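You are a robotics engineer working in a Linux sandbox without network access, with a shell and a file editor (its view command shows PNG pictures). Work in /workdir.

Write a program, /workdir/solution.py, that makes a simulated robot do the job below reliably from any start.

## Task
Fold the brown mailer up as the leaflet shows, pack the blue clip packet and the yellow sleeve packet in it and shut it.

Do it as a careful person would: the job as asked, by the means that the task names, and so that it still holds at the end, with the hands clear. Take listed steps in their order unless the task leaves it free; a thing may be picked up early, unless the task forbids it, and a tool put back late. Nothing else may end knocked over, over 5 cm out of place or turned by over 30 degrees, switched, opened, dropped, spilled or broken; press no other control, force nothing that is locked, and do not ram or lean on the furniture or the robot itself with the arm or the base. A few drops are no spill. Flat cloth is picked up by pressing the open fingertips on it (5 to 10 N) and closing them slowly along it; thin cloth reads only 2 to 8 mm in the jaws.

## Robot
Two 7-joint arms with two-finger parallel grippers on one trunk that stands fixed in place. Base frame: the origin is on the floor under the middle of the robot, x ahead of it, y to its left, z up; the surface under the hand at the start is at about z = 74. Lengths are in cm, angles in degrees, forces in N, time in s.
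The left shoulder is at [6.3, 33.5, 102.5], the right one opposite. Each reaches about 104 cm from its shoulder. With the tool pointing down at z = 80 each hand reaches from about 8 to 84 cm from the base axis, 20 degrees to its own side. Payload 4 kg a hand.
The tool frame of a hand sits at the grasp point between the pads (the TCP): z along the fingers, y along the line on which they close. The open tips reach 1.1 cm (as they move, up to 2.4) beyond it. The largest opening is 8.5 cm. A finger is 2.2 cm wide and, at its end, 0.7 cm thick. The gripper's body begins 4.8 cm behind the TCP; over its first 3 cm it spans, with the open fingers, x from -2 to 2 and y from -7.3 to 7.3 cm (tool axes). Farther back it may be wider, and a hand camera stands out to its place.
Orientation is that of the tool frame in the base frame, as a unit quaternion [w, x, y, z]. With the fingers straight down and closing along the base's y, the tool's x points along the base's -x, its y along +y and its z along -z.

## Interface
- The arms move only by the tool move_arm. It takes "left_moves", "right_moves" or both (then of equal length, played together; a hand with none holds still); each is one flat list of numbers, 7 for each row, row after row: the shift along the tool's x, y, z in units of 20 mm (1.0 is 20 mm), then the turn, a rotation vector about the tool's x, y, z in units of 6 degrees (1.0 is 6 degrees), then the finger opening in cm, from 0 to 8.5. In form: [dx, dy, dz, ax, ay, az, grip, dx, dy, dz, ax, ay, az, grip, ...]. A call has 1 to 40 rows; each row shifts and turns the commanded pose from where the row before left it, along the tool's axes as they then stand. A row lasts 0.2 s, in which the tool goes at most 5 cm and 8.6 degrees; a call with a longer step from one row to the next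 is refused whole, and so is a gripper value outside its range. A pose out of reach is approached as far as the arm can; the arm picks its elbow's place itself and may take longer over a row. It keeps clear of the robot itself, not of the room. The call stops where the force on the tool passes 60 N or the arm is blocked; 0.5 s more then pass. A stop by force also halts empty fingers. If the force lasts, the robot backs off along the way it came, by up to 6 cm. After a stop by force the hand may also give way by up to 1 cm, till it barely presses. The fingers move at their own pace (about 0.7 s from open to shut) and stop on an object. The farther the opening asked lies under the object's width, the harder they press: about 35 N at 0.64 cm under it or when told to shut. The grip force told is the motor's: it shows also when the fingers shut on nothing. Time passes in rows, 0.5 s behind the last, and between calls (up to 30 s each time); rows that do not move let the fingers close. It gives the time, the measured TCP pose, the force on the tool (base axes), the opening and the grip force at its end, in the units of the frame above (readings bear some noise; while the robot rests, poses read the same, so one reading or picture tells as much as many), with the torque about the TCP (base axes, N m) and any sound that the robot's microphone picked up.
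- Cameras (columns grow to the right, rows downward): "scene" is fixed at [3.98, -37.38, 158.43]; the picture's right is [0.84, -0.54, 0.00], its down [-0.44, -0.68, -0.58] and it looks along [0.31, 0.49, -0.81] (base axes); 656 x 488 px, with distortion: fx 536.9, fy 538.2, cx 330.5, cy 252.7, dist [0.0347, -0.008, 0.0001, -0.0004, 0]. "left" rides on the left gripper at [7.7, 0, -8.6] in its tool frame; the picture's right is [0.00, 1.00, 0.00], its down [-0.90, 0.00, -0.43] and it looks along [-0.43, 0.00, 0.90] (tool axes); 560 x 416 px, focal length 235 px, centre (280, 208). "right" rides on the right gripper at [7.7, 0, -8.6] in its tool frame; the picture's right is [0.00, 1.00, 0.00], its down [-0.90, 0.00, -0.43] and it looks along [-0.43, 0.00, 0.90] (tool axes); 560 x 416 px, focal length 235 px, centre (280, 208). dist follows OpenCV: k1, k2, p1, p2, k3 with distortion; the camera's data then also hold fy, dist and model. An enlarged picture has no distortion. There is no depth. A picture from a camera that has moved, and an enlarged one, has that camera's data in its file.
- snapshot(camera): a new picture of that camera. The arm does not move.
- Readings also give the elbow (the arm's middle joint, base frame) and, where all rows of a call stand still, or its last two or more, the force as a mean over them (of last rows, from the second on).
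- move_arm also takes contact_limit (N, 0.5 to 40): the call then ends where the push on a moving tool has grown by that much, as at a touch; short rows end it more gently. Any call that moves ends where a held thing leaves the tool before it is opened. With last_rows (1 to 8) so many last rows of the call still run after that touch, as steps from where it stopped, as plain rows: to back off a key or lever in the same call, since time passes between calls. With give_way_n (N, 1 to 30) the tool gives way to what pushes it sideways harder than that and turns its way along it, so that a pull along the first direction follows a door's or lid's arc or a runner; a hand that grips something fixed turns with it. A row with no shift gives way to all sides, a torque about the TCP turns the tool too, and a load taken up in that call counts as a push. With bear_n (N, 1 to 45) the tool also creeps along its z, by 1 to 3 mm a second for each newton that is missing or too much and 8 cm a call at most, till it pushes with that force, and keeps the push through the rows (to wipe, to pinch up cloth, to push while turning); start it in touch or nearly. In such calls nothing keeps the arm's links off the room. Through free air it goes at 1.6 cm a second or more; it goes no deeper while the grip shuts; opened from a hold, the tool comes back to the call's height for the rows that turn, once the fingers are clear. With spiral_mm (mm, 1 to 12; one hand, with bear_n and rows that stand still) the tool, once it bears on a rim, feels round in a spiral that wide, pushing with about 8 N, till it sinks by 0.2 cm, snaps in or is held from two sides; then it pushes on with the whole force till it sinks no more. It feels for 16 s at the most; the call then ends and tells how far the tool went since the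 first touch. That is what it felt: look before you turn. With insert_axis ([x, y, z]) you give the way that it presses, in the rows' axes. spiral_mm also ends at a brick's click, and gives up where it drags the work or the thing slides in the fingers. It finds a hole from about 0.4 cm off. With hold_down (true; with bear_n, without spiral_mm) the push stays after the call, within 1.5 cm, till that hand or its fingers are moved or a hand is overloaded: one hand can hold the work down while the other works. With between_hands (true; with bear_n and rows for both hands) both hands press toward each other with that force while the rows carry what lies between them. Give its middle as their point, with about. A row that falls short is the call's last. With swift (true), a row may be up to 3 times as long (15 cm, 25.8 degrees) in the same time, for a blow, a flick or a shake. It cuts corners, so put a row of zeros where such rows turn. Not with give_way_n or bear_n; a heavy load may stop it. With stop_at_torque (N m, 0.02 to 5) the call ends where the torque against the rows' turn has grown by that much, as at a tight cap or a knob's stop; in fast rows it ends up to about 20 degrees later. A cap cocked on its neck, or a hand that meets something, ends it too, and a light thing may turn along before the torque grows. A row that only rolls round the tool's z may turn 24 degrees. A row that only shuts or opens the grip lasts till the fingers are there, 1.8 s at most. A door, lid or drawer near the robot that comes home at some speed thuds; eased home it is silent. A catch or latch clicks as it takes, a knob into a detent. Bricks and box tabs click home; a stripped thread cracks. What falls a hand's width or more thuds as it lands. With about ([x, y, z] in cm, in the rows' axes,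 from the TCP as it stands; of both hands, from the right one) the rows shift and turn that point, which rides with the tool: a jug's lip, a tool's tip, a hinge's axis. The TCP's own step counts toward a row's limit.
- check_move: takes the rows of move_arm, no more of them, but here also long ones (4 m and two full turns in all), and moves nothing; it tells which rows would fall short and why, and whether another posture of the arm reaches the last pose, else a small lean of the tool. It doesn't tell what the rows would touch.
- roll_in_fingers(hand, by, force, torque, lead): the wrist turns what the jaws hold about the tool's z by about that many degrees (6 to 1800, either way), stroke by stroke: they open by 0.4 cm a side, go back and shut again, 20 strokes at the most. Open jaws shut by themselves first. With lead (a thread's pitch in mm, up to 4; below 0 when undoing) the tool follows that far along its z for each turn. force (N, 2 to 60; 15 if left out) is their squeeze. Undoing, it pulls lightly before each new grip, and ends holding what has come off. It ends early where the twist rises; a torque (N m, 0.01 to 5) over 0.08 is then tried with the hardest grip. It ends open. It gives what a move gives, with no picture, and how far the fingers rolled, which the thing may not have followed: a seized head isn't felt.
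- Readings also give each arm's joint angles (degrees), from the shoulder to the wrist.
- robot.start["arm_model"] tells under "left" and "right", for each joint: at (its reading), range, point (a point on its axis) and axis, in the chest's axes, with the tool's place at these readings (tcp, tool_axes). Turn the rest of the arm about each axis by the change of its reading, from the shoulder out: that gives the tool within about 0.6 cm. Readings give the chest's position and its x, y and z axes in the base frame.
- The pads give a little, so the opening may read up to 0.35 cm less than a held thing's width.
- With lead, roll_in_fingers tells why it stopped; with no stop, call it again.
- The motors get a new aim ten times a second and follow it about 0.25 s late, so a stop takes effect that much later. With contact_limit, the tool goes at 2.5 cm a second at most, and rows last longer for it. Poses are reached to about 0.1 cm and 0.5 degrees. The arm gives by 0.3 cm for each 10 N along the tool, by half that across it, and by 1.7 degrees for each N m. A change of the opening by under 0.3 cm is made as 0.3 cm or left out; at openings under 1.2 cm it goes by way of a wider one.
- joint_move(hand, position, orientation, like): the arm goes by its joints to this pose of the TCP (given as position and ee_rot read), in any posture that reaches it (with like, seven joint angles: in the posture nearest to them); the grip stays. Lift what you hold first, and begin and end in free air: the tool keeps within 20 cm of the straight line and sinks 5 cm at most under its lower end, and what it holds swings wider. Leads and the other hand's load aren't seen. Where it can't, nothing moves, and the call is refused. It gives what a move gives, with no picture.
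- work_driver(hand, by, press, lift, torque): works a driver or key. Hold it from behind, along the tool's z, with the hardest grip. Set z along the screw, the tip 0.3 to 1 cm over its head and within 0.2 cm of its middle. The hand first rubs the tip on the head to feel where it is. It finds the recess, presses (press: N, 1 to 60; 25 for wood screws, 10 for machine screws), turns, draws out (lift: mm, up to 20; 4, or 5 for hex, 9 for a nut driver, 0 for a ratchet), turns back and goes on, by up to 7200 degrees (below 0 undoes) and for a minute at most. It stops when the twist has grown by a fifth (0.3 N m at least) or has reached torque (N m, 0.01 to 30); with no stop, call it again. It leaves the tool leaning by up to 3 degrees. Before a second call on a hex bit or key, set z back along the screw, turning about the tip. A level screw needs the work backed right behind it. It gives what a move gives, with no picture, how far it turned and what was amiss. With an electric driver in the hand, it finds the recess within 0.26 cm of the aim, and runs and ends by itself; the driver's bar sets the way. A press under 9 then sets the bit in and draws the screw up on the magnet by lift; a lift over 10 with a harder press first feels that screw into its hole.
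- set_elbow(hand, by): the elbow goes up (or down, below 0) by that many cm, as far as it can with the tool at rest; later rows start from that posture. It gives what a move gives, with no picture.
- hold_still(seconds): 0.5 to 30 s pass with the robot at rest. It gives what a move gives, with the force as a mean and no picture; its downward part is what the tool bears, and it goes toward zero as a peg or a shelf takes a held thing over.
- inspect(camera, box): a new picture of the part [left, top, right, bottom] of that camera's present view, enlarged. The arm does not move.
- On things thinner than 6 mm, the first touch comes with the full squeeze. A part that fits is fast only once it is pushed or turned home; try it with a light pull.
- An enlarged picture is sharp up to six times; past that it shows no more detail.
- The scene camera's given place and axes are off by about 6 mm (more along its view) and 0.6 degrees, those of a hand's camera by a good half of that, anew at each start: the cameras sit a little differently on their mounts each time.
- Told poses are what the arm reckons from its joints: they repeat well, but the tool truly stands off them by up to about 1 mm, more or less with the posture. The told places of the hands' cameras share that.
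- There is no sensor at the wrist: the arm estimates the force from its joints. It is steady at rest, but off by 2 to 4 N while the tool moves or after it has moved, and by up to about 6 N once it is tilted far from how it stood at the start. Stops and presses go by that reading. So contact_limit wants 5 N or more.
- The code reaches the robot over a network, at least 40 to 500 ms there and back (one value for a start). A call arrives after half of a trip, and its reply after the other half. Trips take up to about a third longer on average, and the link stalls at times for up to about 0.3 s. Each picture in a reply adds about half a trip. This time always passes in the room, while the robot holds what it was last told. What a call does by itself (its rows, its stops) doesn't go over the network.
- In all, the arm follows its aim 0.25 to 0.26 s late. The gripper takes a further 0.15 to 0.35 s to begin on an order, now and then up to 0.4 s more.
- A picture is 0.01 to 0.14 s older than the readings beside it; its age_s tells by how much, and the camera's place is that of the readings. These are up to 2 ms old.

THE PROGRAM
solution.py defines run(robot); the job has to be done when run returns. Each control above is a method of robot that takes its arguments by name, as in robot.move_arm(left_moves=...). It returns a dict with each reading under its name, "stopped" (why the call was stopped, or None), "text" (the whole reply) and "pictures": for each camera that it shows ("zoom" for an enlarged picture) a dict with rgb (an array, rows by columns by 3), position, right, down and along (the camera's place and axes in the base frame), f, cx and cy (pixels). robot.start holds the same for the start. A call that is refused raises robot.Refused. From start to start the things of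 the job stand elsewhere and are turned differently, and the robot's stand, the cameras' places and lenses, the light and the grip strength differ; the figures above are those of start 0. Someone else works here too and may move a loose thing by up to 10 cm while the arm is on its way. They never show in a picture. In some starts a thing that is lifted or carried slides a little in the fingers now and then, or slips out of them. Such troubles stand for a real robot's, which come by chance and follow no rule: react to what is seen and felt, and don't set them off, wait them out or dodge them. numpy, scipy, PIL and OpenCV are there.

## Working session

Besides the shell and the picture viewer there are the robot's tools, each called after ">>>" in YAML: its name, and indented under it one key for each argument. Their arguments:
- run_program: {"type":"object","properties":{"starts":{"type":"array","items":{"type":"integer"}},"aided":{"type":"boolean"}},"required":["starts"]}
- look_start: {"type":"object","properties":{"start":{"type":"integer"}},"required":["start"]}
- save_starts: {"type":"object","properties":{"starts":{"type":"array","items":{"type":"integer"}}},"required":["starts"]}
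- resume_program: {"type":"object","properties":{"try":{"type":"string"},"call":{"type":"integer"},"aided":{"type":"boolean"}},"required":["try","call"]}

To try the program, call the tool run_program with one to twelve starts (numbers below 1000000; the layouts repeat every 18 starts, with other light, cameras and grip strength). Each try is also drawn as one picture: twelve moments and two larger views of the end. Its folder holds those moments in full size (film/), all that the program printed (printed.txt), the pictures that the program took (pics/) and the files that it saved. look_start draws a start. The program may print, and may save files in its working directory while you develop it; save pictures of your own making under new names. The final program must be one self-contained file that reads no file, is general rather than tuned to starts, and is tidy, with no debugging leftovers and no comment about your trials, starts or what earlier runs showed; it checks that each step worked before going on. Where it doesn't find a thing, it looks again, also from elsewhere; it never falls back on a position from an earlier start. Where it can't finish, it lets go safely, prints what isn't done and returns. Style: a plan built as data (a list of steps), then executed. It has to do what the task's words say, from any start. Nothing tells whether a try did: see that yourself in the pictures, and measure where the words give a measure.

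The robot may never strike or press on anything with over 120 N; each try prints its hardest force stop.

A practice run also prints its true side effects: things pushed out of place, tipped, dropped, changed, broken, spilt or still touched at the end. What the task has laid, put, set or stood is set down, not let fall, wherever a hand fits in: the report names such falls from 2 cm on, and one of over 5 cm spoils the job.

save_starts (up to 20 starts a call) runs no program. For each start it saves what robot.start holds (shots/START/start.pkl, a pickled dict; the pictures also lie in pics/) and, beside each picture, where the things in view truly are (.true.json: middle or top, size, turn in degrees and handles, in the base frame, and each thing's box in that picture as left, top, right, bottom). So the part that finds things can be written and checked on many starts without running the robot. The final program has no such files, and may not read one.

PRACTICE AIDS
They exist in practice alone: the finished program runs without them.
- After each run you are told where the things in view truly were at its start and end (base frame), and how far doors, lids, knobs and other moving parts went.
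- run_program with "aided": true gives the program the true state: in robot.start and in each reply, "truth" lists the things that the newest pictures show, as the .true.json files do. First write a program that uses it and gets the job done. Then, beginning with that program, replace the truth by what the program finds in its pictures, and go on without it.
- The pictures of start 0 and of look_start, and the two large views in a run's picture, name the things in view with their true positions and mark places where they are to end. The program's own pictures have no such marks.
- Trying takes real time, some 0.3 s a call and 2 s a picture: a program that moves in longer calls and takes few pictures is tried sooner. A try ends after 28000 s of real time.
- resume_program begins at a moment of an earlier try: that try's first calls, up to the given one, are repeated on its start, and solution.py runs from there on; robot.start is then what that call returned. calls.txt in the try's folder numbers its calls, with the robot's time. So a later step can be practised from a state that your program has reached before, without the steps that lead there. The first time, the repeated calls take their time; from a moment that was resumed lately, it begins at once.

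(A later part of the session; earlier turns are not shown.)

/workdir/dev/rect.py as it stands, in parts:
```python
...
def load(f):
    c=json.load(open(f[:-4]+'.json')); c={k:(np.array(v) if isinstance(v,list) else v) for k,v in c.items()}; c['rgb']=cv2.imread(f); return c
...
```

```bash
cd /workdir; cat dev/f1.py dev/f2.py dev/m.py
```

```text
def blend(R0,R1,k): return R0@Rot.from_rotvec(Rot.from_matrix(R0.T@R1).as_rotvec()*np.clip(k,0,1)).as_matrix()
def holdopen(b,h,u,v,R,N=40,g=8.5,up=9,via=0):
    p=touch(b,[u,v,.28],Z,R,.3); p=tipat(p.tip(),p.R,g); d=b.M@X*via
    b.go(**{h:[p.moved(d+[0,0,up]),p.moved(d+[0,0,.3]),p]}); b.hold(h,N)
def unhold(b,h,d=7,via=0):
    r=b.go(**{h:b.cmd[h].moved([0,0,2.2])},wait=1); b.sync(h); b.go(**{h:[b.cmd[h].moved(b.M@X*via),b.cmd[h].moved(b.M@X*via+[0,0,d])]})
def gp(p,g): return tipat(p.tip(),p.R,g)
def press(b,h,n,N,rows): return b.go(**{h:b.cmd[h]},wait=rows,bear_n=N,insert_axis=list(b.cmd[h].R.T@b.M@unit(n)))
def pry2(b,h,edge,out,side,cam,g,rise,over,end,yaw=8,dbg=False,pause=1,tilt=45,down=.35):
    "edge: middle of the free edge; side: +1 if finger A is on the left seen from the panel; cam +1 camera outward"
    out=np.array(out,float); al=np.cross(Z,out)*side; R0=aim(Z,out*cam); edge=np.array(edge,float); w=g/2+.7
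    s=np.sign(R0[:,1]@al); A=[-1.1*cam,s*w,0]; B=[-1.1*cam,-s*w,0]
    roll=np.degrees(np.arcsin((rise-.15)/(2*w)))
    def R(y,r,back=0): return rot(np.cross(Z,out),back)@rot(Z,y*side)@rot(out,r*side)@R0
    def a(o,z,r): return b.put(A,edge-out*o+Z*z+al*w,R(yaw,r),g)
    def c(o,z,r,back,y=-yaw): return b.put(B,edge-out*o+Z*z-al*w*cs(roll),R(y,r,back),g)
    def seg(tag,ps,**k):
        b.go(**{h:ps},**k)
        if dbg: b.show(tag,[h])
    b.go(**{h:[a(-.9,6,0),a(-.9,1.5,0)]},wait=1); b.sync(h)
    b.go(**{h:[a(-.9,.4,0),a(-.7,-down,0)]},step=1)
    seg('A up',[a(over,-down,0)]*(1+pause)+[a(over,rise*.4,roll*.4),a(over+.1,rise,roll)],step=.6,turn=5)
    seg('B in',[c(over+.1,.15,roll,0)],turn=5)
    seg('lean',[c(over+.3,.85,roll*.5,15),c(over*.6+.9,1.45,0,30)],step=.6,turn=4)
    seg('under',[c(*end,0,tilt,0)],step=.8,turn=5)
def front(b):
    holdopen(b,'left',2.9,0,aim(lean(0,6),X),33)
    pry2(b,'right',[-11.05,0,0],-X,-1,1,6,1.1,1.3,(2.6,2.6))
    def O(a): return gp(face(b,'front',{'front':a},-9.7,0,aim(lean(180,np.interp(a,[90,150],[42,28])),-X)),6)
    b.go(right=[O(a) for a in (60,75,90,105,120,135,145,155)],step=1.5)
    press(b,'right',[sn(160),0,cs(160)],24,12); b.show('over',[])
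    b.go(right=[O(a) for a in (150,140,120,100,80,70)]+[O(70).moved([0,0,10])],step=1.5); b.sync('right'); b.show('rest',[])
    unhold(b,'left',10); refresh(b)
def back(b):
    b.go(left=b.at([15,14,14],aim(Z,-Y),0))
    holdopen(b,'right',-2.3,0,aim(lean(180,14),-X),35,via=1.2); refresh(b); b.show('held',['right'])
    for k in range(3):
        pry2(b,'left',[17.07,12.62,0],Y,1,-1,0,.65,1.3,(3.0,1.9),yaw=12,down=.6); refresh(b)
        if ang(b,'left lid wing')+ang(b,'lid')+ang(b,'back wall')>10: break
        b.show('missed',['left']); b.go(left=b.cmd['left'].moved([0,0,5]))
    def Rw(th):
        t=min(th,60); e,psi=(np.interp(t,[0,15,45,60],k) for k in ([28,24,3,-8],[0,10,35,38]))
        R=rot(-Y,t)@aim([cs(e)*sn(psi),cs(e)*cs(psi),sn(e)],Z); Rm=aim([.45,.65,.62],Z)
        return R if th<=60 else blend(R,Rm,(th-60)/20) if th<=80 else blend(Rm,aim([.42,.35,.83],X),(th-80)/25)
    def O(th,lid,w,u,v):
        return face(b,'wingL' if v>7.7 else 'lid' if u>11.06 else 'back',{'back':th,'lid':lid,'wingL':w},u,v,Rw(th))
    b.go(left=[b.put([1.1,0,0],[17.07,9.4,2.3],Rw(0),0)]+[O(*k) for k in ((15,4,25,17,9.5),(30,6,22,16.5,9.3),(45,6,18,16,8.8),(60,6,0,15.5,6.5))],step=1.3)
    b.go(left=[O(*k) for k in ((80,5,0,15,5.5),(95,0,0,14.5,4.5),(105,-3,0,12.5,3.5))],step=2)
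    b.go(left=[O(t,0,0,9.4,v) for t,v in ((110,3),(120,2),(135,1),(150,1))],step=1.5)
    press(b,'left',[-sn(160),0,cs(160)],34,22); b.show('over')
    b.go(left=[O(t,0,0,9.4,1) for t in (140,120)]+[O(110,0,0,9.4,1).moved(b.M@d) for d in ([4,0,5],[8,5,13],[8,17,14])],step=1.5); b.sync('left'); b.show('rest',['left'])
    unhold(b,'right',12,via=1.2); b.show('free',[]); refresh(b)
def Rear(s,az,t=58): return aim(lean(s*az,t),Z)
def ear(b,h,s,e,top=172,dwell=5):
    "s: +1 left, e: -1 front, +1 back"
    def E(a,r=3.6,z=1.6,gap=0):
        d=np.array([-e*sn(a),s*cs(a),0]); n=np.array([e*cs(a),s*sn(a),0])
        return touch(b,np.array([e*5.16,s*8.48,z])+d*r+n*.14,n,Rear(s,90+e*np.interp(a,[0,90,165],[-5,0,15])),gap)
    p=b.at([e*11,s*10.6,1.7],Rear(s,90-e*5),0)
    b.go(**{h:[p.moved(b.M@[0,s*7,6]),p.moved(b.M@[0,s*5,1.5]),p]})
    b.go(**{h:[E(a) for a in list(range(0,top,15))+[top]]},step=1.2,wait=2)
    b.call('hold_still',seconds=dwell); b.show('ear',[h])
    b.go(**{h:[E(a) for a in (150,130,110,90,75)]+[E(75).moved(b.M@[0,s*6,5])]},step=1.5)
def nudge(b,h,s,e):
    R=Rear(s,90-e*5,64); p=lambda a,v: touch(b,[e*(5.3+3*cs(a)),s*v,3],e*X,R)
    b.go(**{h:[p(55,15).moved([0,0,4]),p(55,11).moved([0,0,.5]),p(55,7)]}); b.go(**{h:p(96,7)},step=.5,wait=2); b.show('nudge',[h])
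    b.go(**{h:[p(60,7),p(60,11).moved([0,0,.5]),p(60,16).moved([0,0,5])]},step=2)
def ears(b,s):
    h,o=HANDS[::s]
    b.go(**{h:b.at([0,s*20,12],Rear(s,90),0)}); b.sync(h)
    holdopen(b,o,0,-s*15.5,aim(Z,X if o=='left' else -X),30); refresh(b)
    ear(b,h,s,1); ear(b,h,s,-1); b.show('rest',[o])
    if s<0: nudge(b,h,s,-1); nudge(b,h,s,1); b.show('nudged',[])
    unhold(b,o,10)
def finger(b,p,n,R,g,s):
    "open jaws with the tip of the finger on side s of the tool's y on a face"
    C=np.array([(x,s*(g/2+y),0) for x in(-1.1,1.1) for y in(0,.7)]); c=C.mean(0); n=unit(n)
    return b.put(c,np.asarray(p,float)+n*(-((C-c)@R.T)@n).max(),R,g)
def roll(b,s):
    h,o=HANDS[::s]; n='LR'[s<0]; N=f'{n}OW {n}WT {n}IW BW FW'
    def pt(th,a,T,r):
        F,t=placed({'outer'+n:th,'top'+n:a,'inner'+n:T-a})['inner'+n]; return F@[0,s*(15.41+r),0]+t,-F[:,2]
    def Rl(l): return rot(Y,-8*(s>0))@aim(lean(s*90,l),s*X)
    R0=aim(lean(s*90,45),Y)
    b.go(**{h:[gp(touch(b,*pt(th,8,15,3.9),R0),5) for th in (25,40,55)]+[touch(b,*pt(th,8,15,3.9),R0) for th in (70,85)]+[touch(b,*pt(90,10,20,3.9),Rl(45))]},step=2); b.show('90',[h])
    def I(a,T,r,l,g=None):
        p,nn=pt(90,a,T,r)
        return finger(b,p,nn,Rl(l),g or (9.0-s*p[1])/cs(l),1)
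    b.go(**{h:[I(24,40,3.9,38,2.5),I(40,65,3.9,28,5.2),I(55,90,3.9,20,5.2)]},step=1.5); b.show('T90',[h])
    b.trace(h,[I(*k) for k in ((65,110,3.7,16),(80,118,2.2,16),(94,122,1.0,16),(92,140,1.8,12),(90,148,3.3,5),(90,152,5,0),(88,162,5,0),(78,170,5,0),(70,178,5,0))],N,step=.5,wait=1)
    p=b.cmd[h]
    b.trace(h,[gp(p,.6),gp(p,1.3),gp(p,3)],N,wait=3)
    top=b.at([0,s*8.4,6.5],Rl(0),0)
    b.go(**{h:[gp(p,3).moved([0,0,7]),top.moved([0,0,2])]},wait=2); b.sync(h); b.go(**{h:top}); b.show('above',[h])
    press(b,h,-Z,30,5); b.show('pressed',[h])
    b.go(**{h:[b.cmd[h].moved([0,0,5]),b.cmd[h].moved(b.M@[0,s*10,9])]}); b.sync(h); b.show('done',[h])
def side(b,s):
    h,o=HANDS[::s]
    b.go(**{h:b.at([0,s*22,12],aim(Z,Y),5)})
    holdopen(b,o,0,-s*4.5,aim(lean(-s*90,10),lean(70 if s>0 else 90,90)),35,g=0)
    refresh(b)
    pry2(b,h,[0,s*21.12,0],s*Y,s,s,5,1.1,1.4,(2.4,2.6),tilt=35); b.show('under')
    roll(b,s)
    unhold(b,o,10)
def peek(b,h='left'):
    b.go(left=b.at([-3,12,24],aim(Z,X),8.5),right=b.at([-2,-18,16],DOWN,8.5)); b.call('snapshot',camera=h); b.show('look',[]); refresh(b)
def shift(b,x,y,yaw):
    h='right'; R=aim(Z,Y); a=ang(b,'front wall'); u=-5.16-3.5*cs(a)
    p=lambda g,z: b.at([u,-3,z],R,g)
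    b.go(right=[p(4.5,11),p(4.5,2.6)]); b.go(right=p(0,2.6),wait=2); b.show('pinched',[h]); refresh(b)
    q=b.loc(b.cmd[h].tip()); b.frame([x,y],yaw)
    b.go(right=b.at(q,R,0),step=1.5,turn=3,wait=1); b.show('moved',[h])
    b.go(right=[gp(b.cmd[h],4.5)]*3+[gp(b.cmd[h],4.5).moved([0,0,9])]); refresh(b); b.show('free',[])
def es(l): return np.array([cs(l),0,sn(l)])
def hinge(b): return on('back',{'back':ang(b,'back wall')},11.06,0)
def lidang(b): return ang(b,'back wall')+ang(b,'lid')
def holdpinch(b):
    h='right'; R=aim(lean(180,10),-X); p=lambda z,g: b.at([-1.5-(z-2.5)*.18,-8.5,z],R,g)
    b.go(right=[p(12,4.5),p(2.8,4.5)]); b.go(right=p(2.8,0),wait=2); b.show('pinched',[h])
def unpinch(b):
    p=gp(b.cmd['right'],4.5); b.go(right=[p]*3+[p.moved(-p.R[:,2]*9)])
def holdtop(b):
    R=aim(lean(90,16),Y); p=b.put([-1.1,0,0],[0,8.45,6.35],R,7)
    b.go(left=[p.moved(b.M@[0,2,7]),p.moved([0,0,1.5])],wait=1); b.sync('left'); b.go(left=p.moved([0,0,.2])); b.hold('left',35); b.show('top held',['left'])
def wing(b,s):
    h=HANDS[s<0]; H=hinge(b); l0=lidang(b); N='LLW RLW lid BW TF'
    def W(dl,d,nA,nB):
        "front finger's outer face at nA, rear finger's inner face at nB"
        l=l0+dl; g=max(0,nA-.7-nB)
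        return b.at(H+5.2*es(l)+(nA-.7-g/2)*es(l+90)+[0,s*(7.7+d),0],aim(s*Y,es(l)),g)
    p=W(0,3,-1.3,0)
    b.go(**{h:[b.at([6,s*22,15],aim(lean(s*90,60),es(l0)),0),p.moved(b.M@[0,s*6,0]),p]}); b.sync(h)
    ps=[W(dl,3.3*cs(w)+.14*sn(w),3.3*sn(w)-.14,-1.8-dl*.08) for w,dl in ((0,0),(15,10),(30,18),(45,22),(60,21),(75,16))]
    ps+=[W(8,0,3.4,-2.2),W(0,-1.6,3.4,-1.5),W(0,-3.3,3.2,-1),W(0,-3.4,1.5,-.15)]
    b.trace(h,ps,N,step=.8,turn=4)
    b.call('hold_still',seconds=6); b.show('squeezed',[h])
    b.go(**{h:[W(0,-3.3,3.2,-1),W(0,-1.6,4.2,-1.5),W(0,0,4.4,-1.5),W(0,2.5,4.4,-1.5),W(0,9,4.4,-1.5).moved([0,0,3])]},step=1); b.show('wing',[h])
def flap(b):
    h='right'; H=hinge(b); l0=lidang(b); N='LLW RLW lid BW TF'
    def F(f,v,g):
        return b.at(H+9.96*es(l0)+3*es(l0+f)+[0,-v,0],aim(-Y*cs(14)+es(l0+f)*sn(14),es(l0+f)),g)
    b.go(right=[b.at([6,-22,18],aim(lean(-90,60),es(l0)),4),F(0,15,4),F(0,4.2,4)]); b.sync(h)
    b.trace(h,[F(0,4.2,0)],N,wait=2)
    b.trace(h,[F(f,4.2,0) for f in (30,60,85,106,85,62)],N)
    b.go(right=[F(62,4.2,3.5)]*3+[F(62,16,3.5)]); b.show('flap',[h])
def close(b):
    h='right'; H=hinge(b)+[0,-.5,0]; l0=lidang(b); f0=ang(b,'tuck flap'); N='LLW RLW lid BW FW TF'
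    def R(t,side): return aim(es(t)*cs(side)-Y*sn(side),Y)
    def onflap(l,f,r): return H+9.96*es(l)+r*es(l+f)+.14*es(l+f-90)
    def push(l,f,side,gap=0): return finger(b,onflap(l,f,3.2)+gap*es(l+f-90),es(l+f-90),R(100,side),4.6,-1)
    def V(l,f,t,r=3.3):
        c=onflap(l,f,r); n=es(l-90); g=(.2-(c-H)@n)/(es(t-90)@n)
        return b.put([0,-g/2,0],c,R(t,3),g)
    def onlid(l,s,t,g): return b.put([0,g/2,0],H+s*es(l)+.2*es(l-90),R(t,3),g)
    p=push(l0,f0,20,1.5)
    b.go(right=[b.at([5,-12,24],R(100,20),4.6),p.moved([0,0,5]),p]); b.sync(h); b.show('behind',[h])
    ps=[push(*k) for k in ((60,62,20),(80,70,18),(100,72,15),(120,74,10),(134,82,5))]
    ps+=[V(138,98,104),V(140,112,106),V(148,112,110),V(156,111,113),onlid(157,5.8,108,6),onlid(163,6.2,97,8),onlid(172,6.5,90,8.5),onlid(184,6.5,86,8.5)]
    b.trace(h,ps,N,step=1,turn=5); b.zoom([0,0,5],25)
    b.call('hold_still',seconds=10); b.show('shut',[h])
    b.trace(h,[b.cmd[h].moved([0,0,z]) for z in (.5,1,3,8)],N,step=.5)
def main(b):
    b.true_frame(); b.call('snapshot',camera='scene'); refresh(b); b.cmd['left'].g=7
    b.T['brown mailer tuck flap']=dict(now=52); b.T['brown mailer lid']=dict(now=-33); b.T['brown mailer back wall']=dict(now=90)
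    close(b); unhold(b,'left',10); peek(b); b.call('hold_still',seconds=20); b.show()
```

```bash
cd /workdir; cat dev/off.py dev/mont.py mk.sh dev/tail.py tmp/lay.py; ls shots/10 shots/10/pics runs/052 | head -60; python3 -c "
import json;d=json.load(open('shots/10/pics/000_scene.true.json'));print(json.dumps(d)[:5000])"
```

```text
# offline helpers: gripper shape, clearances, drawing, IK
import os,sys
_d='/workdir/dev'
exec(open(_d+'/base.py').read()); exec(open(_d+'/model.py').read())
from scipy.spatial import ConvexHull
from scipy.optimize import least_squares, minimize
def prism(yz,x): return np.array([(a,y,z) for y,z in yz for a in (-x,x)])
def cyl(r,z0,z1): return np.array([(r*cs(a),r*sn(a),z) for a in range(0,360,30) for z in (z0,z1)])
def gparts(g):
    e=reach(g); h=g/2; o={}; k=6+1.3*g/8.5
    for s,n in((1,'+'),(-1,'-')):
        m=np.array([1,s,1])
        o['pad'+n]=prism([(h,e),(h+.7,e),(h+.7,e-3.75),(h,e-3.75)],1.1)*m
        o['fol'+n]=prism([(h+.1,e-3.75),(h+1.0,e-3.2),(h+3,e-4.7),(h+3,e-5.7),(h+.1,e-5.2)],1.35)*m
        o['spr'+n]=prism([(h+.15,e-4.1),(h+1.3,e-4.1),(1.9,-8.3),(.7,-8.3)],1.95)*m
        o['knu'+n]=prism([(h+2,e-5),(h+3,e-5),(k,-6.5-g/4),(k,-8.5-g/4),(3,-9.5)],1.35)*m
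    o['palm']=np.vstack([prism([(3,-6.6),(-3,-6.6)],1.9),cyl(3.9,-8.5,-14)]); o['wrist']=cyl(4.6,-14,-34)
    o['cam']=np.array([(x,y,z) for x in(6.2,9.4) for y in(-1.7,1.7) for z in(-8,-12)]); o['vis']=np.array([(x,y,z) for x in(3,8) for y in(-4.5,4.5) for z in(-14,-18)])
    return o
def hand(p): return {n:v@p.R.T+p.p for n,v in gparts(p.g).items()}
def card(angles,R0=np.eye(3),t0=np.zeros(3)):
    o={}
    for n,(R,t) in placed(angles).items():
        o[n]=(np.array([(u,v,z) for u,v in PANELS[n][3] for z in(0,.28)])@R.T+t)@R0.T+t0
    return o
_D=np.random.RandomState(0).randn(600,3); _D/=np.linalg.norm(_D,axis=1)[:,None]
def sep(A,B):
    "signed distance of two convex point sets"
    s=(A@_D.T).min(0)-(B@_D.T).max(0)
    if s.max()>4: return s.max()
    H=ConvexHull((A[:,None]-B[None]).reshape(-1,3)); d=H.equations[:,3].max()
    return max(d,s.max())
def clear(A,B,lim=1.0):
    o=[(sep(a,b),n,m) for n,a in A.items() for m,b in B.items()]
    return ' '.join(f'{n}/{m}:{d:.1f}' for d,n,m in sorted(o)[:5] if d<lim)
def low(A): return min((a[:,2].min(),n) for n,a in A.items())
def draw(groups,az,el,c=(0,0,6),s=9,W=420,H=340,txt=''):
    d=np.array([cs(el)*cs(az),cs(el)*sn(az),sn(el)]); r=np.array([-sn(az),cs(az),0]); up=np.cross(d,r)
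    im=np.full((H,W,3),225,np.uint8); zb=np.full((H,W),-1e9); yy,xx=np.mgrid[:H,:W]
    for G,col in groups:
        for A in G.values():
            Hh=ConvexHull(A); Q=np.c_[W/2+s*(A-c)@r,H/2-s*(A-c)@up]
            for f,eq in zip(Hh.simplices,Hh.equations):
                n=eq[:3]
                if n@d<1e-3: continue
                m=np.zeros((H,W),np.uint8); cv2.fillConvexPoly(m,np.int32(Q[f]*16),1,8,4); m=m>0
                z=-(eq[3]+n@c+(xx[m]-W/2)/s*(n@r)-(yy[m]-H/2)/s*(n@up))/(n@d); z=np.minimum(z,((A[f]-c)@d).max())
                k=z>zb[m]; m[m]=k; zb[m]=z[k]; im[m]=np.array(col)*(.6+.4*n@unit([-.4,.3,.85]))
    cv2.putText(im,txt,(4,14),0,.45,(0,0,200)); return im
CARD,LC,RC=(90,150,200),(220,140,90),(110,200,110)
_S=pickle.load(open(_d+'/../shots/10/start.pkl','rb'))
def fk(h,q):
    m=_S['arm_model'][h]; R=np.eye(3); t=np.zeros(3); pts=[]
    for i in range(7):
        p=np.array(m['point'][i]); F=rot(m['axis'][i],q[i]-m['at'][i]); pts.append(R@p+t); t=t+R@(p-F@p); R=R@F
    c=np.array(_S['chest position'])
    return R@m['tcp']+t+c,R@np.array(m['tool_axes']).T,np.array(pts)+c
STD={'left':[-25,25,-55,85,20,80,-30],'right':[-10,30,-46,80,22,78,142]}
def ik(h,p,q0):
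    lim=np.array(_S['arm_model'][h]['range'])+[3,-3]; q0=np.clip(q0,lim[:,0]+.1,lim[:,1]-.1)
    def f(q):
        a,R,_=fk(h,q); return np.r_[a-p.p,np.degrees(Rot.from_matrix(R@p.R.T).as_rotvec())/3,(q-q0)*.002]
    r=least_squares(f,q0,bounds=lim.T,max_nfev=40); return r.x,np.linalg.norm(r.fun[:6])
def pose(t,back,cam,g=0,q=(0,0,0)):
    R=aim(np.array(back,float),np.array(cam,float)); return tipat(np.array(t,float)-R@np.array(q,float),R,g)
def scene(tag,ang,L=None,R=None,tilt=0,views=((90,5),(200,35)),c=(0,0,7),s=9):
    R0=rot(Y,-tilt); h=np.array([-5.16,0,0]); C=card(ang,R0,h-R0@h); G=[(C,CARD)]; print(tag)
    for p,col,n in((L,LC,'L'),(R,RC,'R')):
        if p is not None:
            A=hand(p); G.append((A,col)); print('  ',n,clear(A,C),'| low %.1f %s'%low(A))
    if L is not None and R is not None: print('   LR',clear(hand(L),hand(R),4))
    return [draw(G,az,el,c=np.array(c),s=s,txt=tag) for az,el in views]
def sheet(ims,cols=4):
    while len(ims)%cols: ims.append(ims[0]*0)
    cv2.imwrite('/workdir/tmp/m.png',np.vstack([np.hstack(ims[i:i+cols]) for i in range(0,len(ims),cols)]))
def track(h,poses,O=(36,22),yaw=12,q=None):
    q=np.array(STD[h],float) if q is None else np.array(q,float); a,R,_=fk(h,q); cur=P(a,R,0); M=rot(Z,yaw)
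    for p in poses:
        p=P(np.array([*O,74])+M@p.p,M@p.R,p.g); worst=0
        for k in np.linspace(0,1,9)[1:]:
            q,e=ik(h,between(cur,p,k),q); worst=max(worst,e)
        cur=p; j=fk(h,q)[2]; print('  ',h,q.round(0),'err %.1f/%.1f'%(e,worst),'elbow',j[3].round(0),'wrist',j[5].round(0))
#!/usr/bin/env python3
# mont.py run [pattern] [cols] [width] -> tmp/m.png
import sys,glob,cv2,numpy as np,os
run=sys.argv[1]
if run=='last': run=sorted(glob.glob('/workdir/runs/*'),key=os.path.getmtime)[-1]
elif not os.path.isdir(run): run=glob.glob(f'/workdir/runs/{int(run):03d}_*')[0]
pat=sys.argv[2] if len(sys.argv)>2 else '*'
cols=int(sys.argv[3]) if len(sys.argv)>3 else 3
W=int(sys.argv[4]) if len(sys.argv)>4 else 500
fs=[]
for p in pat.split(','):
    fs+=[f for f in sorted(glob.glob(f'{run}/{p}.png' if '/' in p else f'{run}/pics/{p}.png')) if not os.path.basename(f).startswith('000') or p.startswith('000')]
H=int(W*0.745); ims=[]
for f in fs:
    im=cv2.imread(f); im=cv2.resize(im,(W,H),interpolation=cv2.INTER_AREA)
    g=im.mean()
    if g<95: im=np.clip(im*(95/g),0,255).astype(np.uint8)
    cv2.putText(im,os.path.basename(f)[:-4],(4,16),0,0.55,(0,255,255),1,cv2.LINE_AA); ims.append(im)
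cols=min(cols,len(ims))
while len(ims)%cols: ims.append(np.zeros_like(ims[0]))
cv2.imwrite('/workdir/tmp/m.png',np.vstack([np.hstack(ims[i:i+cols]) for i in range(0,len(ims),cols)]))
print(run,len(fs))
#!/bin/bash
cd /workdir; cat dev/base.py dev/model.py dev/prim.py "$@" dev/tail.py > solution.py; python3 -m py_compile solution.py
def run(robot):
    try: main(Bot(robot))
    except Quit: pass
import json,glob,numpy as np
for i in range(18):
    T={}
    for f in glob.glob(f'/workdir/shots/{i}/pics/*.true.json'):
        for t in json.load(open(f))['things']: T[t['name']]=t
    def rect(t):
        a=np.radians(t['yaw']); R=np.array([[np.cos(a),-np.sin(a)],[np.sin(a),np.cos(a)]])
        return np.array([t['centre'][:2]+R@(np.array(s)*t['size'][:2])/2 for s in((1,1),(1,-1),(-1,-1),(-1,1))])
    m=T['brown mailer']; o=f"{i:2d} M {m['centre'][0]:.0f},{m['centre'][1]:.0f} yaw {m['yaw']+90:.0f}"
    for n in ('spares work board','mailer leaflet'):
        if n in T:
            r=rect(T[n]); o+=f" | {n[:6]} x {r[:,0].min():.0f}..{r[:,0].max():.0f} y {r[:,1].min():.0f}..{r[:,1].max():.0f} yaw {T[n]['yaw']:.0f}"
    print(o,[n for n in T if not n.startswith(('brown','spares','mailer','blue','yellow'))])
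shots/10:
pics
start.pkl

shots/10/pics:
000_left.json
000_left.png
000_left.true.json
000_right.json
000_right.png
000_right.true.json
000_scene.json
000_scene.png
000_scene.true.json
{"time_s": 0.0, "things": [{"name": "brown mailer", "centre": [39.0, 18.6, 74.1], "size": [17.6, 10.3, 0.3], "yaw": -91.0, "tilt": 0, "foot_top_z": [74.0, 74.3], "box": [249, 234, 345, 314]}, {"name": "blue clip packet", "centre": [45.9, -17.6, 76.2], "size": [8.2, 5.0, 1.7], "yaw": -109.0, "tilt": 0, "foot_top_z": [75.4, 77.1], "box": [433, 340, 482, 391]}, {"name": "brown mailer inside", "top": [39.4, 18.6, 74.3], "size": [13.2, 7.6], "yaw": -91.0}, {"name": "yellow sleeve packet", "centre": [37.4, -14.7, 76.2], "size": [7.8, 4.6, 1.7], "yaw": -109.0, "tilt": 0, "foot_top_z": [75.4, 77.1], "box": [390, 358, 435, 409]}, {"name": "brown mailer left lid wing", "centre": [55.2, 28.3, 74.1], "handles": [[56.3, 30.3, 74.1]], "moves": "turns", "axis": [1.0, -0.01, 0.0], "pivot": [55.0, 26.1, 74.1], "now": 0.0, "shut_open": [90.0, 0.0], "box": [311, 194, 345, 223]}, {"name": "brown mailer left back ear", "centre": [47.1, 29.3, 74.1], "handles": [[46.8, 31.0, 74.1]], "moves": "turns", "axis": [1.0, -0.01, 0.0], "pivot": [47.3, 27.0, 74.1], "now": 0.0, "shut_open": [90.0, 0.0], "box": [277, 214, 310, 234]}, {"name": "spares work board", "centre": [40.7, -15.8, 74.7], "size": [15.0, 22.0, 1.4], "yaw": -109.0, "tilt": 0, "foot_top_z": [74.0, 75.4], "box": [355, 325, 494, 442]}, {"name": "brown mailer left wall top", "centre": [39.2, 33.7, 74.1], "moves": "turns", "axis": [1.0, -0.01, 0.0], "pivot": [39.2, 33.4, 74.1], "now": -0.0, "shut_open": [90.0, 0.0], "box": [231, 218, 269, 243]}, {"name": "brown mailer left inner wall", "centre": [39.3, 36.9, 74.1], "handles": [[39.3, 39.1, 74.1]], "moves": "turns",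 "axis": [1.0, -0.01, 0.0], "pivot": [39.3, 34.0, 74.1], "now": -0.0, "shut_open": [90.0, 0.0], "box": [216, 204, 267, 241]}, {"name": "brown mailer left outer wall", "centre": [39.2, 30.4, 74.1], "moves": "turns", "axis": [1.0, -0.01, 0.0], "pivot": [39.2, 27.5, 74.1], "now": -0.0, "shut_open": [90.0, 0.0], "box": [231, 219, 288, 260]}, {"name": "brown mailer lid", "centre": [55.1, 18.4, 74.1], "moves": "turns", "axis": [-0.01, -1.0, 0.0], "pivot": [50.1, 18.5, 74.1], "now": -0.0, "shut_open": [90.0, 0.0], "box": [313, 201, 398, 267]}, {"name": "brown mailer back wall", "centre": [47.2, 18.5, 74.1], "moves": "turns", "axis": [-0.01, -1.0, 0.0], "pivot": [44.2, 18.6, 74.1], "now": -0.0, "shut_open": [90.0, 0.0], "box": [290, 221, 365, 284]}, {"name": "brown mailer tuck flap", "centre": [62.7, 18.3, 74.1], "handles": [[64.5, 18.3, 74.1]], "moves": "turns", "axis": [-0.01, -1.0, 0.0], "pivot": [60.0, 18.3, 74.1], "now": -0.0, "shut_open": [90.0, 0.0], "box": [350, 194, 409, 240]}, {"name": "brown mailer left front ear", "centre": [31.2, 29.5, 74.1], "handles": [[31.6, 31.2, 74.1]], "moves": "turns", "axis": [1.0, -0.01, 0.0], "pivot": [31.0, 27.2, 74.1], "now": -0.0, "shut_open": [90.0, 0.0], "box": [220, 249, 248, 276]}, {"name": "brown mailer right inner wall", "centre": [38.8, 0.4, 74.1], "handles": [[38.8, -1.8, 74.1]], "moves": "turns", "axis": [-1.0, 0.01, 0.0], "pivot": [38.8, 3.2, 74.1], "now": -0.0, "shut_open": [90.0, 0.0], "box": [329, 307, 386, 355]}, {"name": "brown mailer right wall top", "centre": [38.8, 3.6, 74.1], "moves": "turns", "axis": [-1.0, 0.01, 0.0], "pivot": [38.8, 3.9, 74.1], "now": -0.0, "shut_open": [90.0, 0.0], "box": [327, 305, 366, 336]}]}ls: cannot access 'runs/052': No such file or directory
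```

View /workdir/tmp/leaf.png

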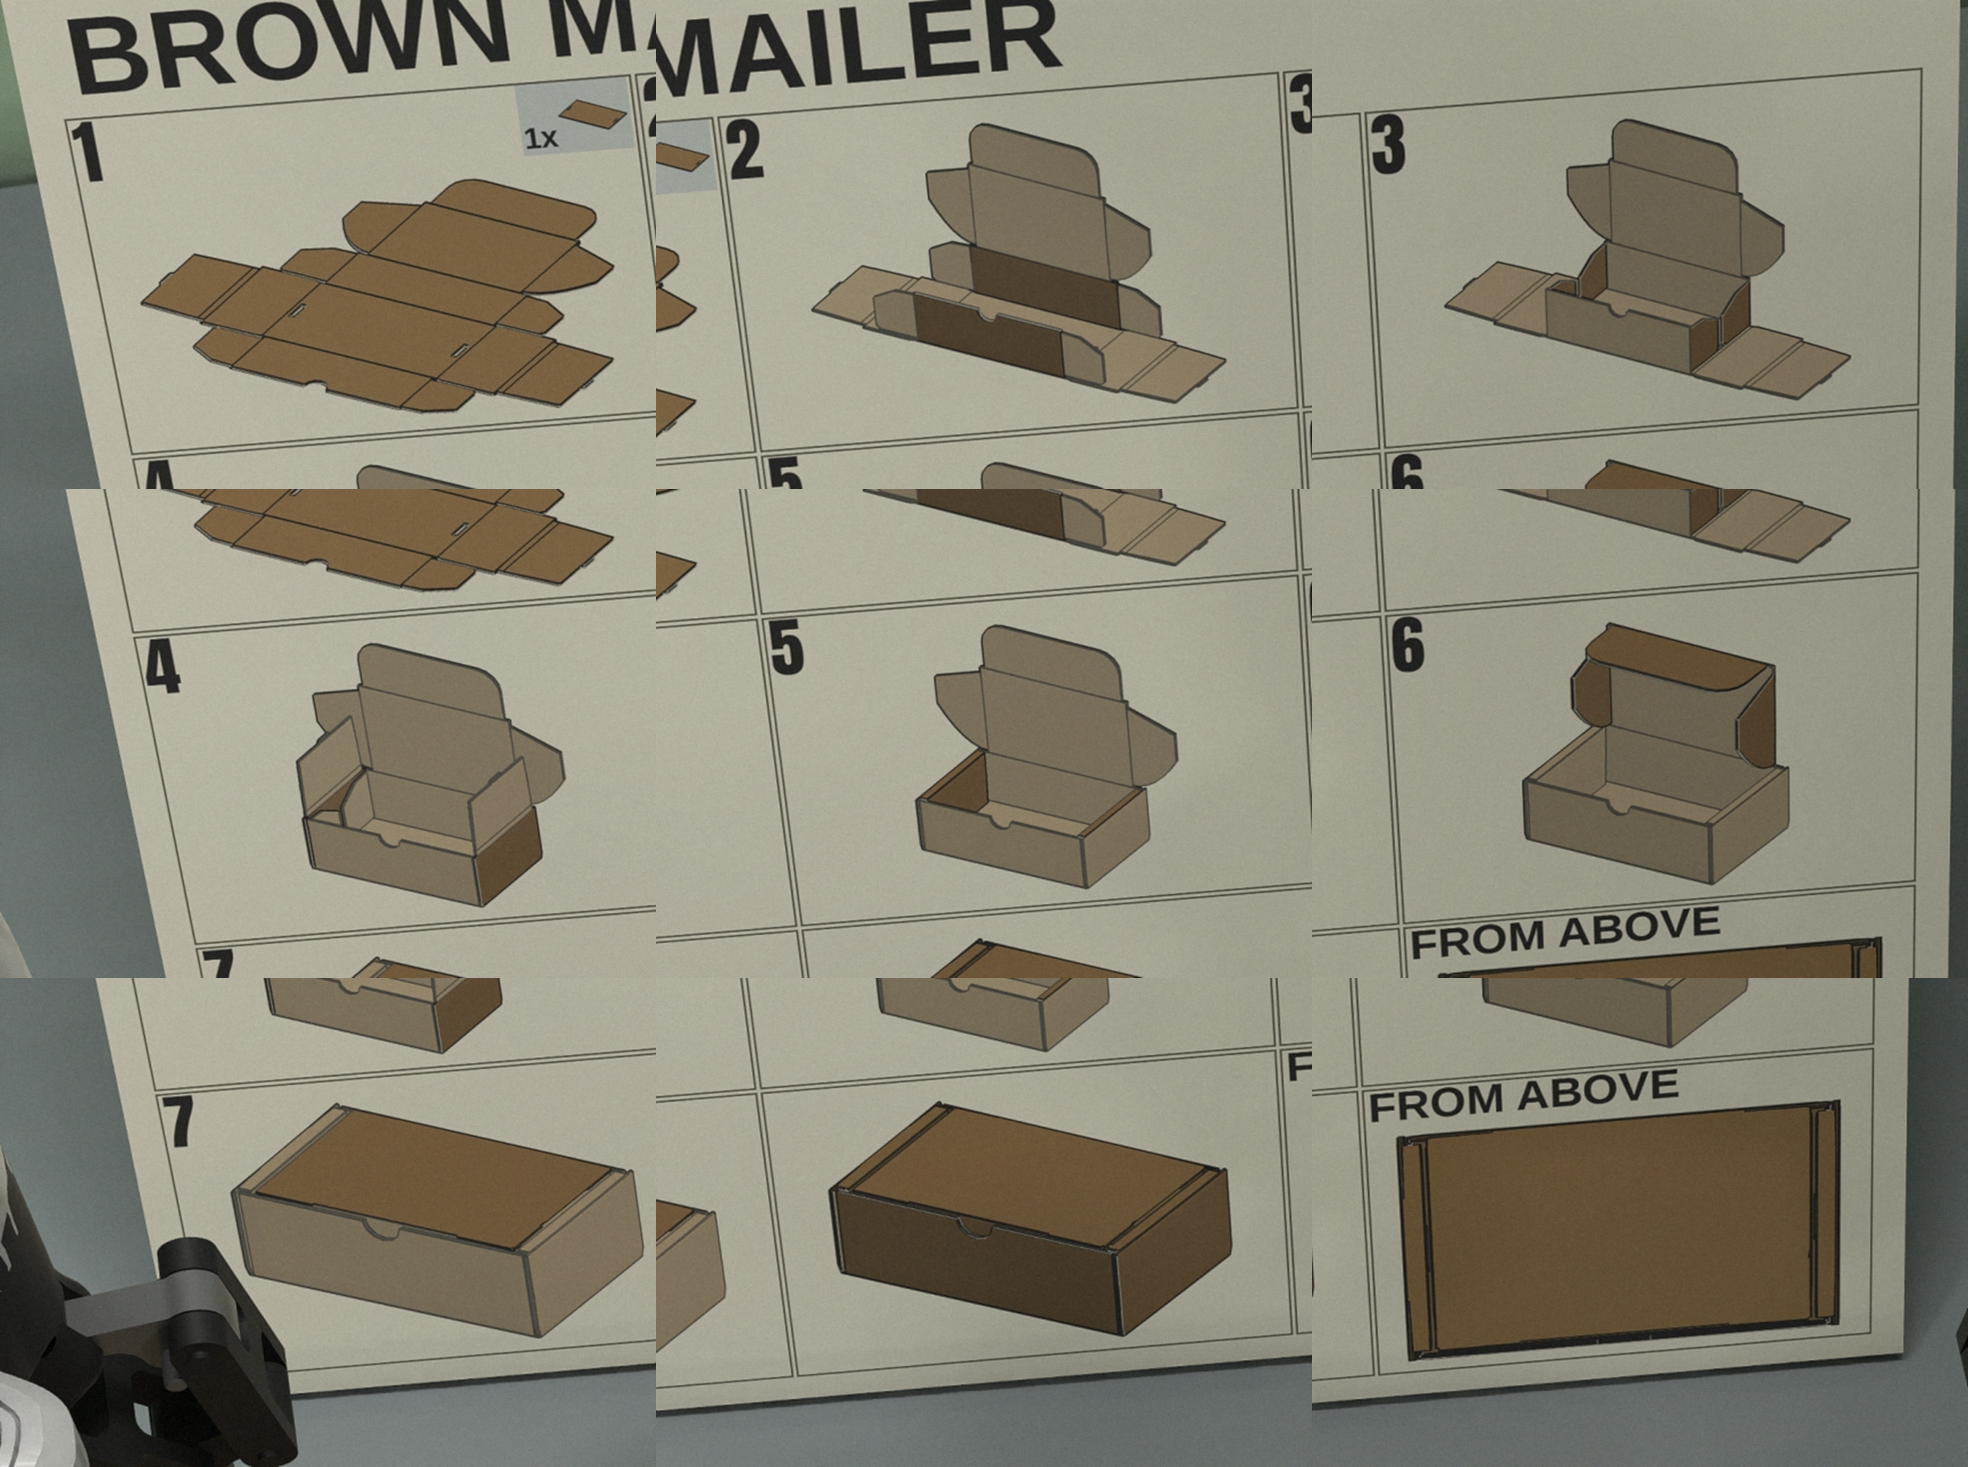

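```bash
cd /workdir; ls runs | tail -12; python3 tmp/lay.py; python3 - <<'E'
import cv2,numpy as np
ims=[]
for i in (0,3,5,7,11,14):
    for c in ('scene','left','right'):
        im=cv2.imread(f'shots/{i}/pics/000_{c}.png'); im=cv2.resize(im,(420,312),interpolation=cv2.INTER_AREA); cv2.putText(im,f'{i} {c}',(4,16),0,.5,(0,255,255)); ims.append(im)
cv2.imwrite('tmp/m.png',np.vstack([np.hstack(ims[i:i+3]) for i in range(0,18,3)]))
E
```

```text
041_start10
042_start10
043_start10
044_start10
045_start10
046_start10
047_start10
048_start10
049_start10
050_start10
051_start10
052_start10
 0 M 30,20 yaw 11 | spares x 24..50 y -33..-6 yaw 140 | mailer x 62..85 y -11..32 yaw -95 []
 1 M 39,21 yaw -10 | spares x 40..66 y -32..-9 yaw 65 []
 2 M 39,18 yaw -27 | spares x 40..64 y -34..-8 yaw 154 []
 3 M 32,15 yaw 30 | spares x 28..49 y -34..-8 yaw 18 []
 4 M 40,23 yaw 36 | spares x 40..58 y -34..-10 yaw 6 []
 5 M 38,7 yaw 29 | spares x 34..58 y -45..-18 yaw 32 []
 6 M 41,18 yaw 22 | spares x 40..62 y -27..-1 yaw -158 []
 7 M 59,17 yaw -28 | spares x 53..77 y -32..-6 yaw -30 []
 8 M 41,21 yaw 30 | spares x 34..60 y -33..-7 yaw -131 []
 9 M 38,26 yaw 2 | spares x 34..60 y -26..-5 yaw 107 []
10 M 39,19 yaw -1 | spares x 28..54 y -26..-5 yaw -109 []
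11 M 47,21 yaw -3 | spares x 40..67 y -20..4 yaw -61 []
12 M 36,19 yaw 6 | spares x 36..63 y -36..-11 yaw -54 | mailer x 61..88 y -1..44 yaw -79 []
13 M 46,17 yaw 20 | spares x 29..56 y -33..-9 yaw -123 []
14 M 48,9 yaw -20 | spares x 43..70 y -37..-12 yaw 59 []
15 M 37,17 yaw 32 | spares x 39..59 y -33..-8 yaw 165 | mailer x 65..88 y -6..37 yaw -95 []
16 M 39,23 yaw -24 | spares x 24..46 y -23..-7 yaw 93 | mailer x 67..89 y -14..29 yaw -94 []
17 M 32,18 yaw -29 | spares x 33..58 y -31..-12 yaw 78 | mailer x 64..85 y -24..19 yaw -93 []
```

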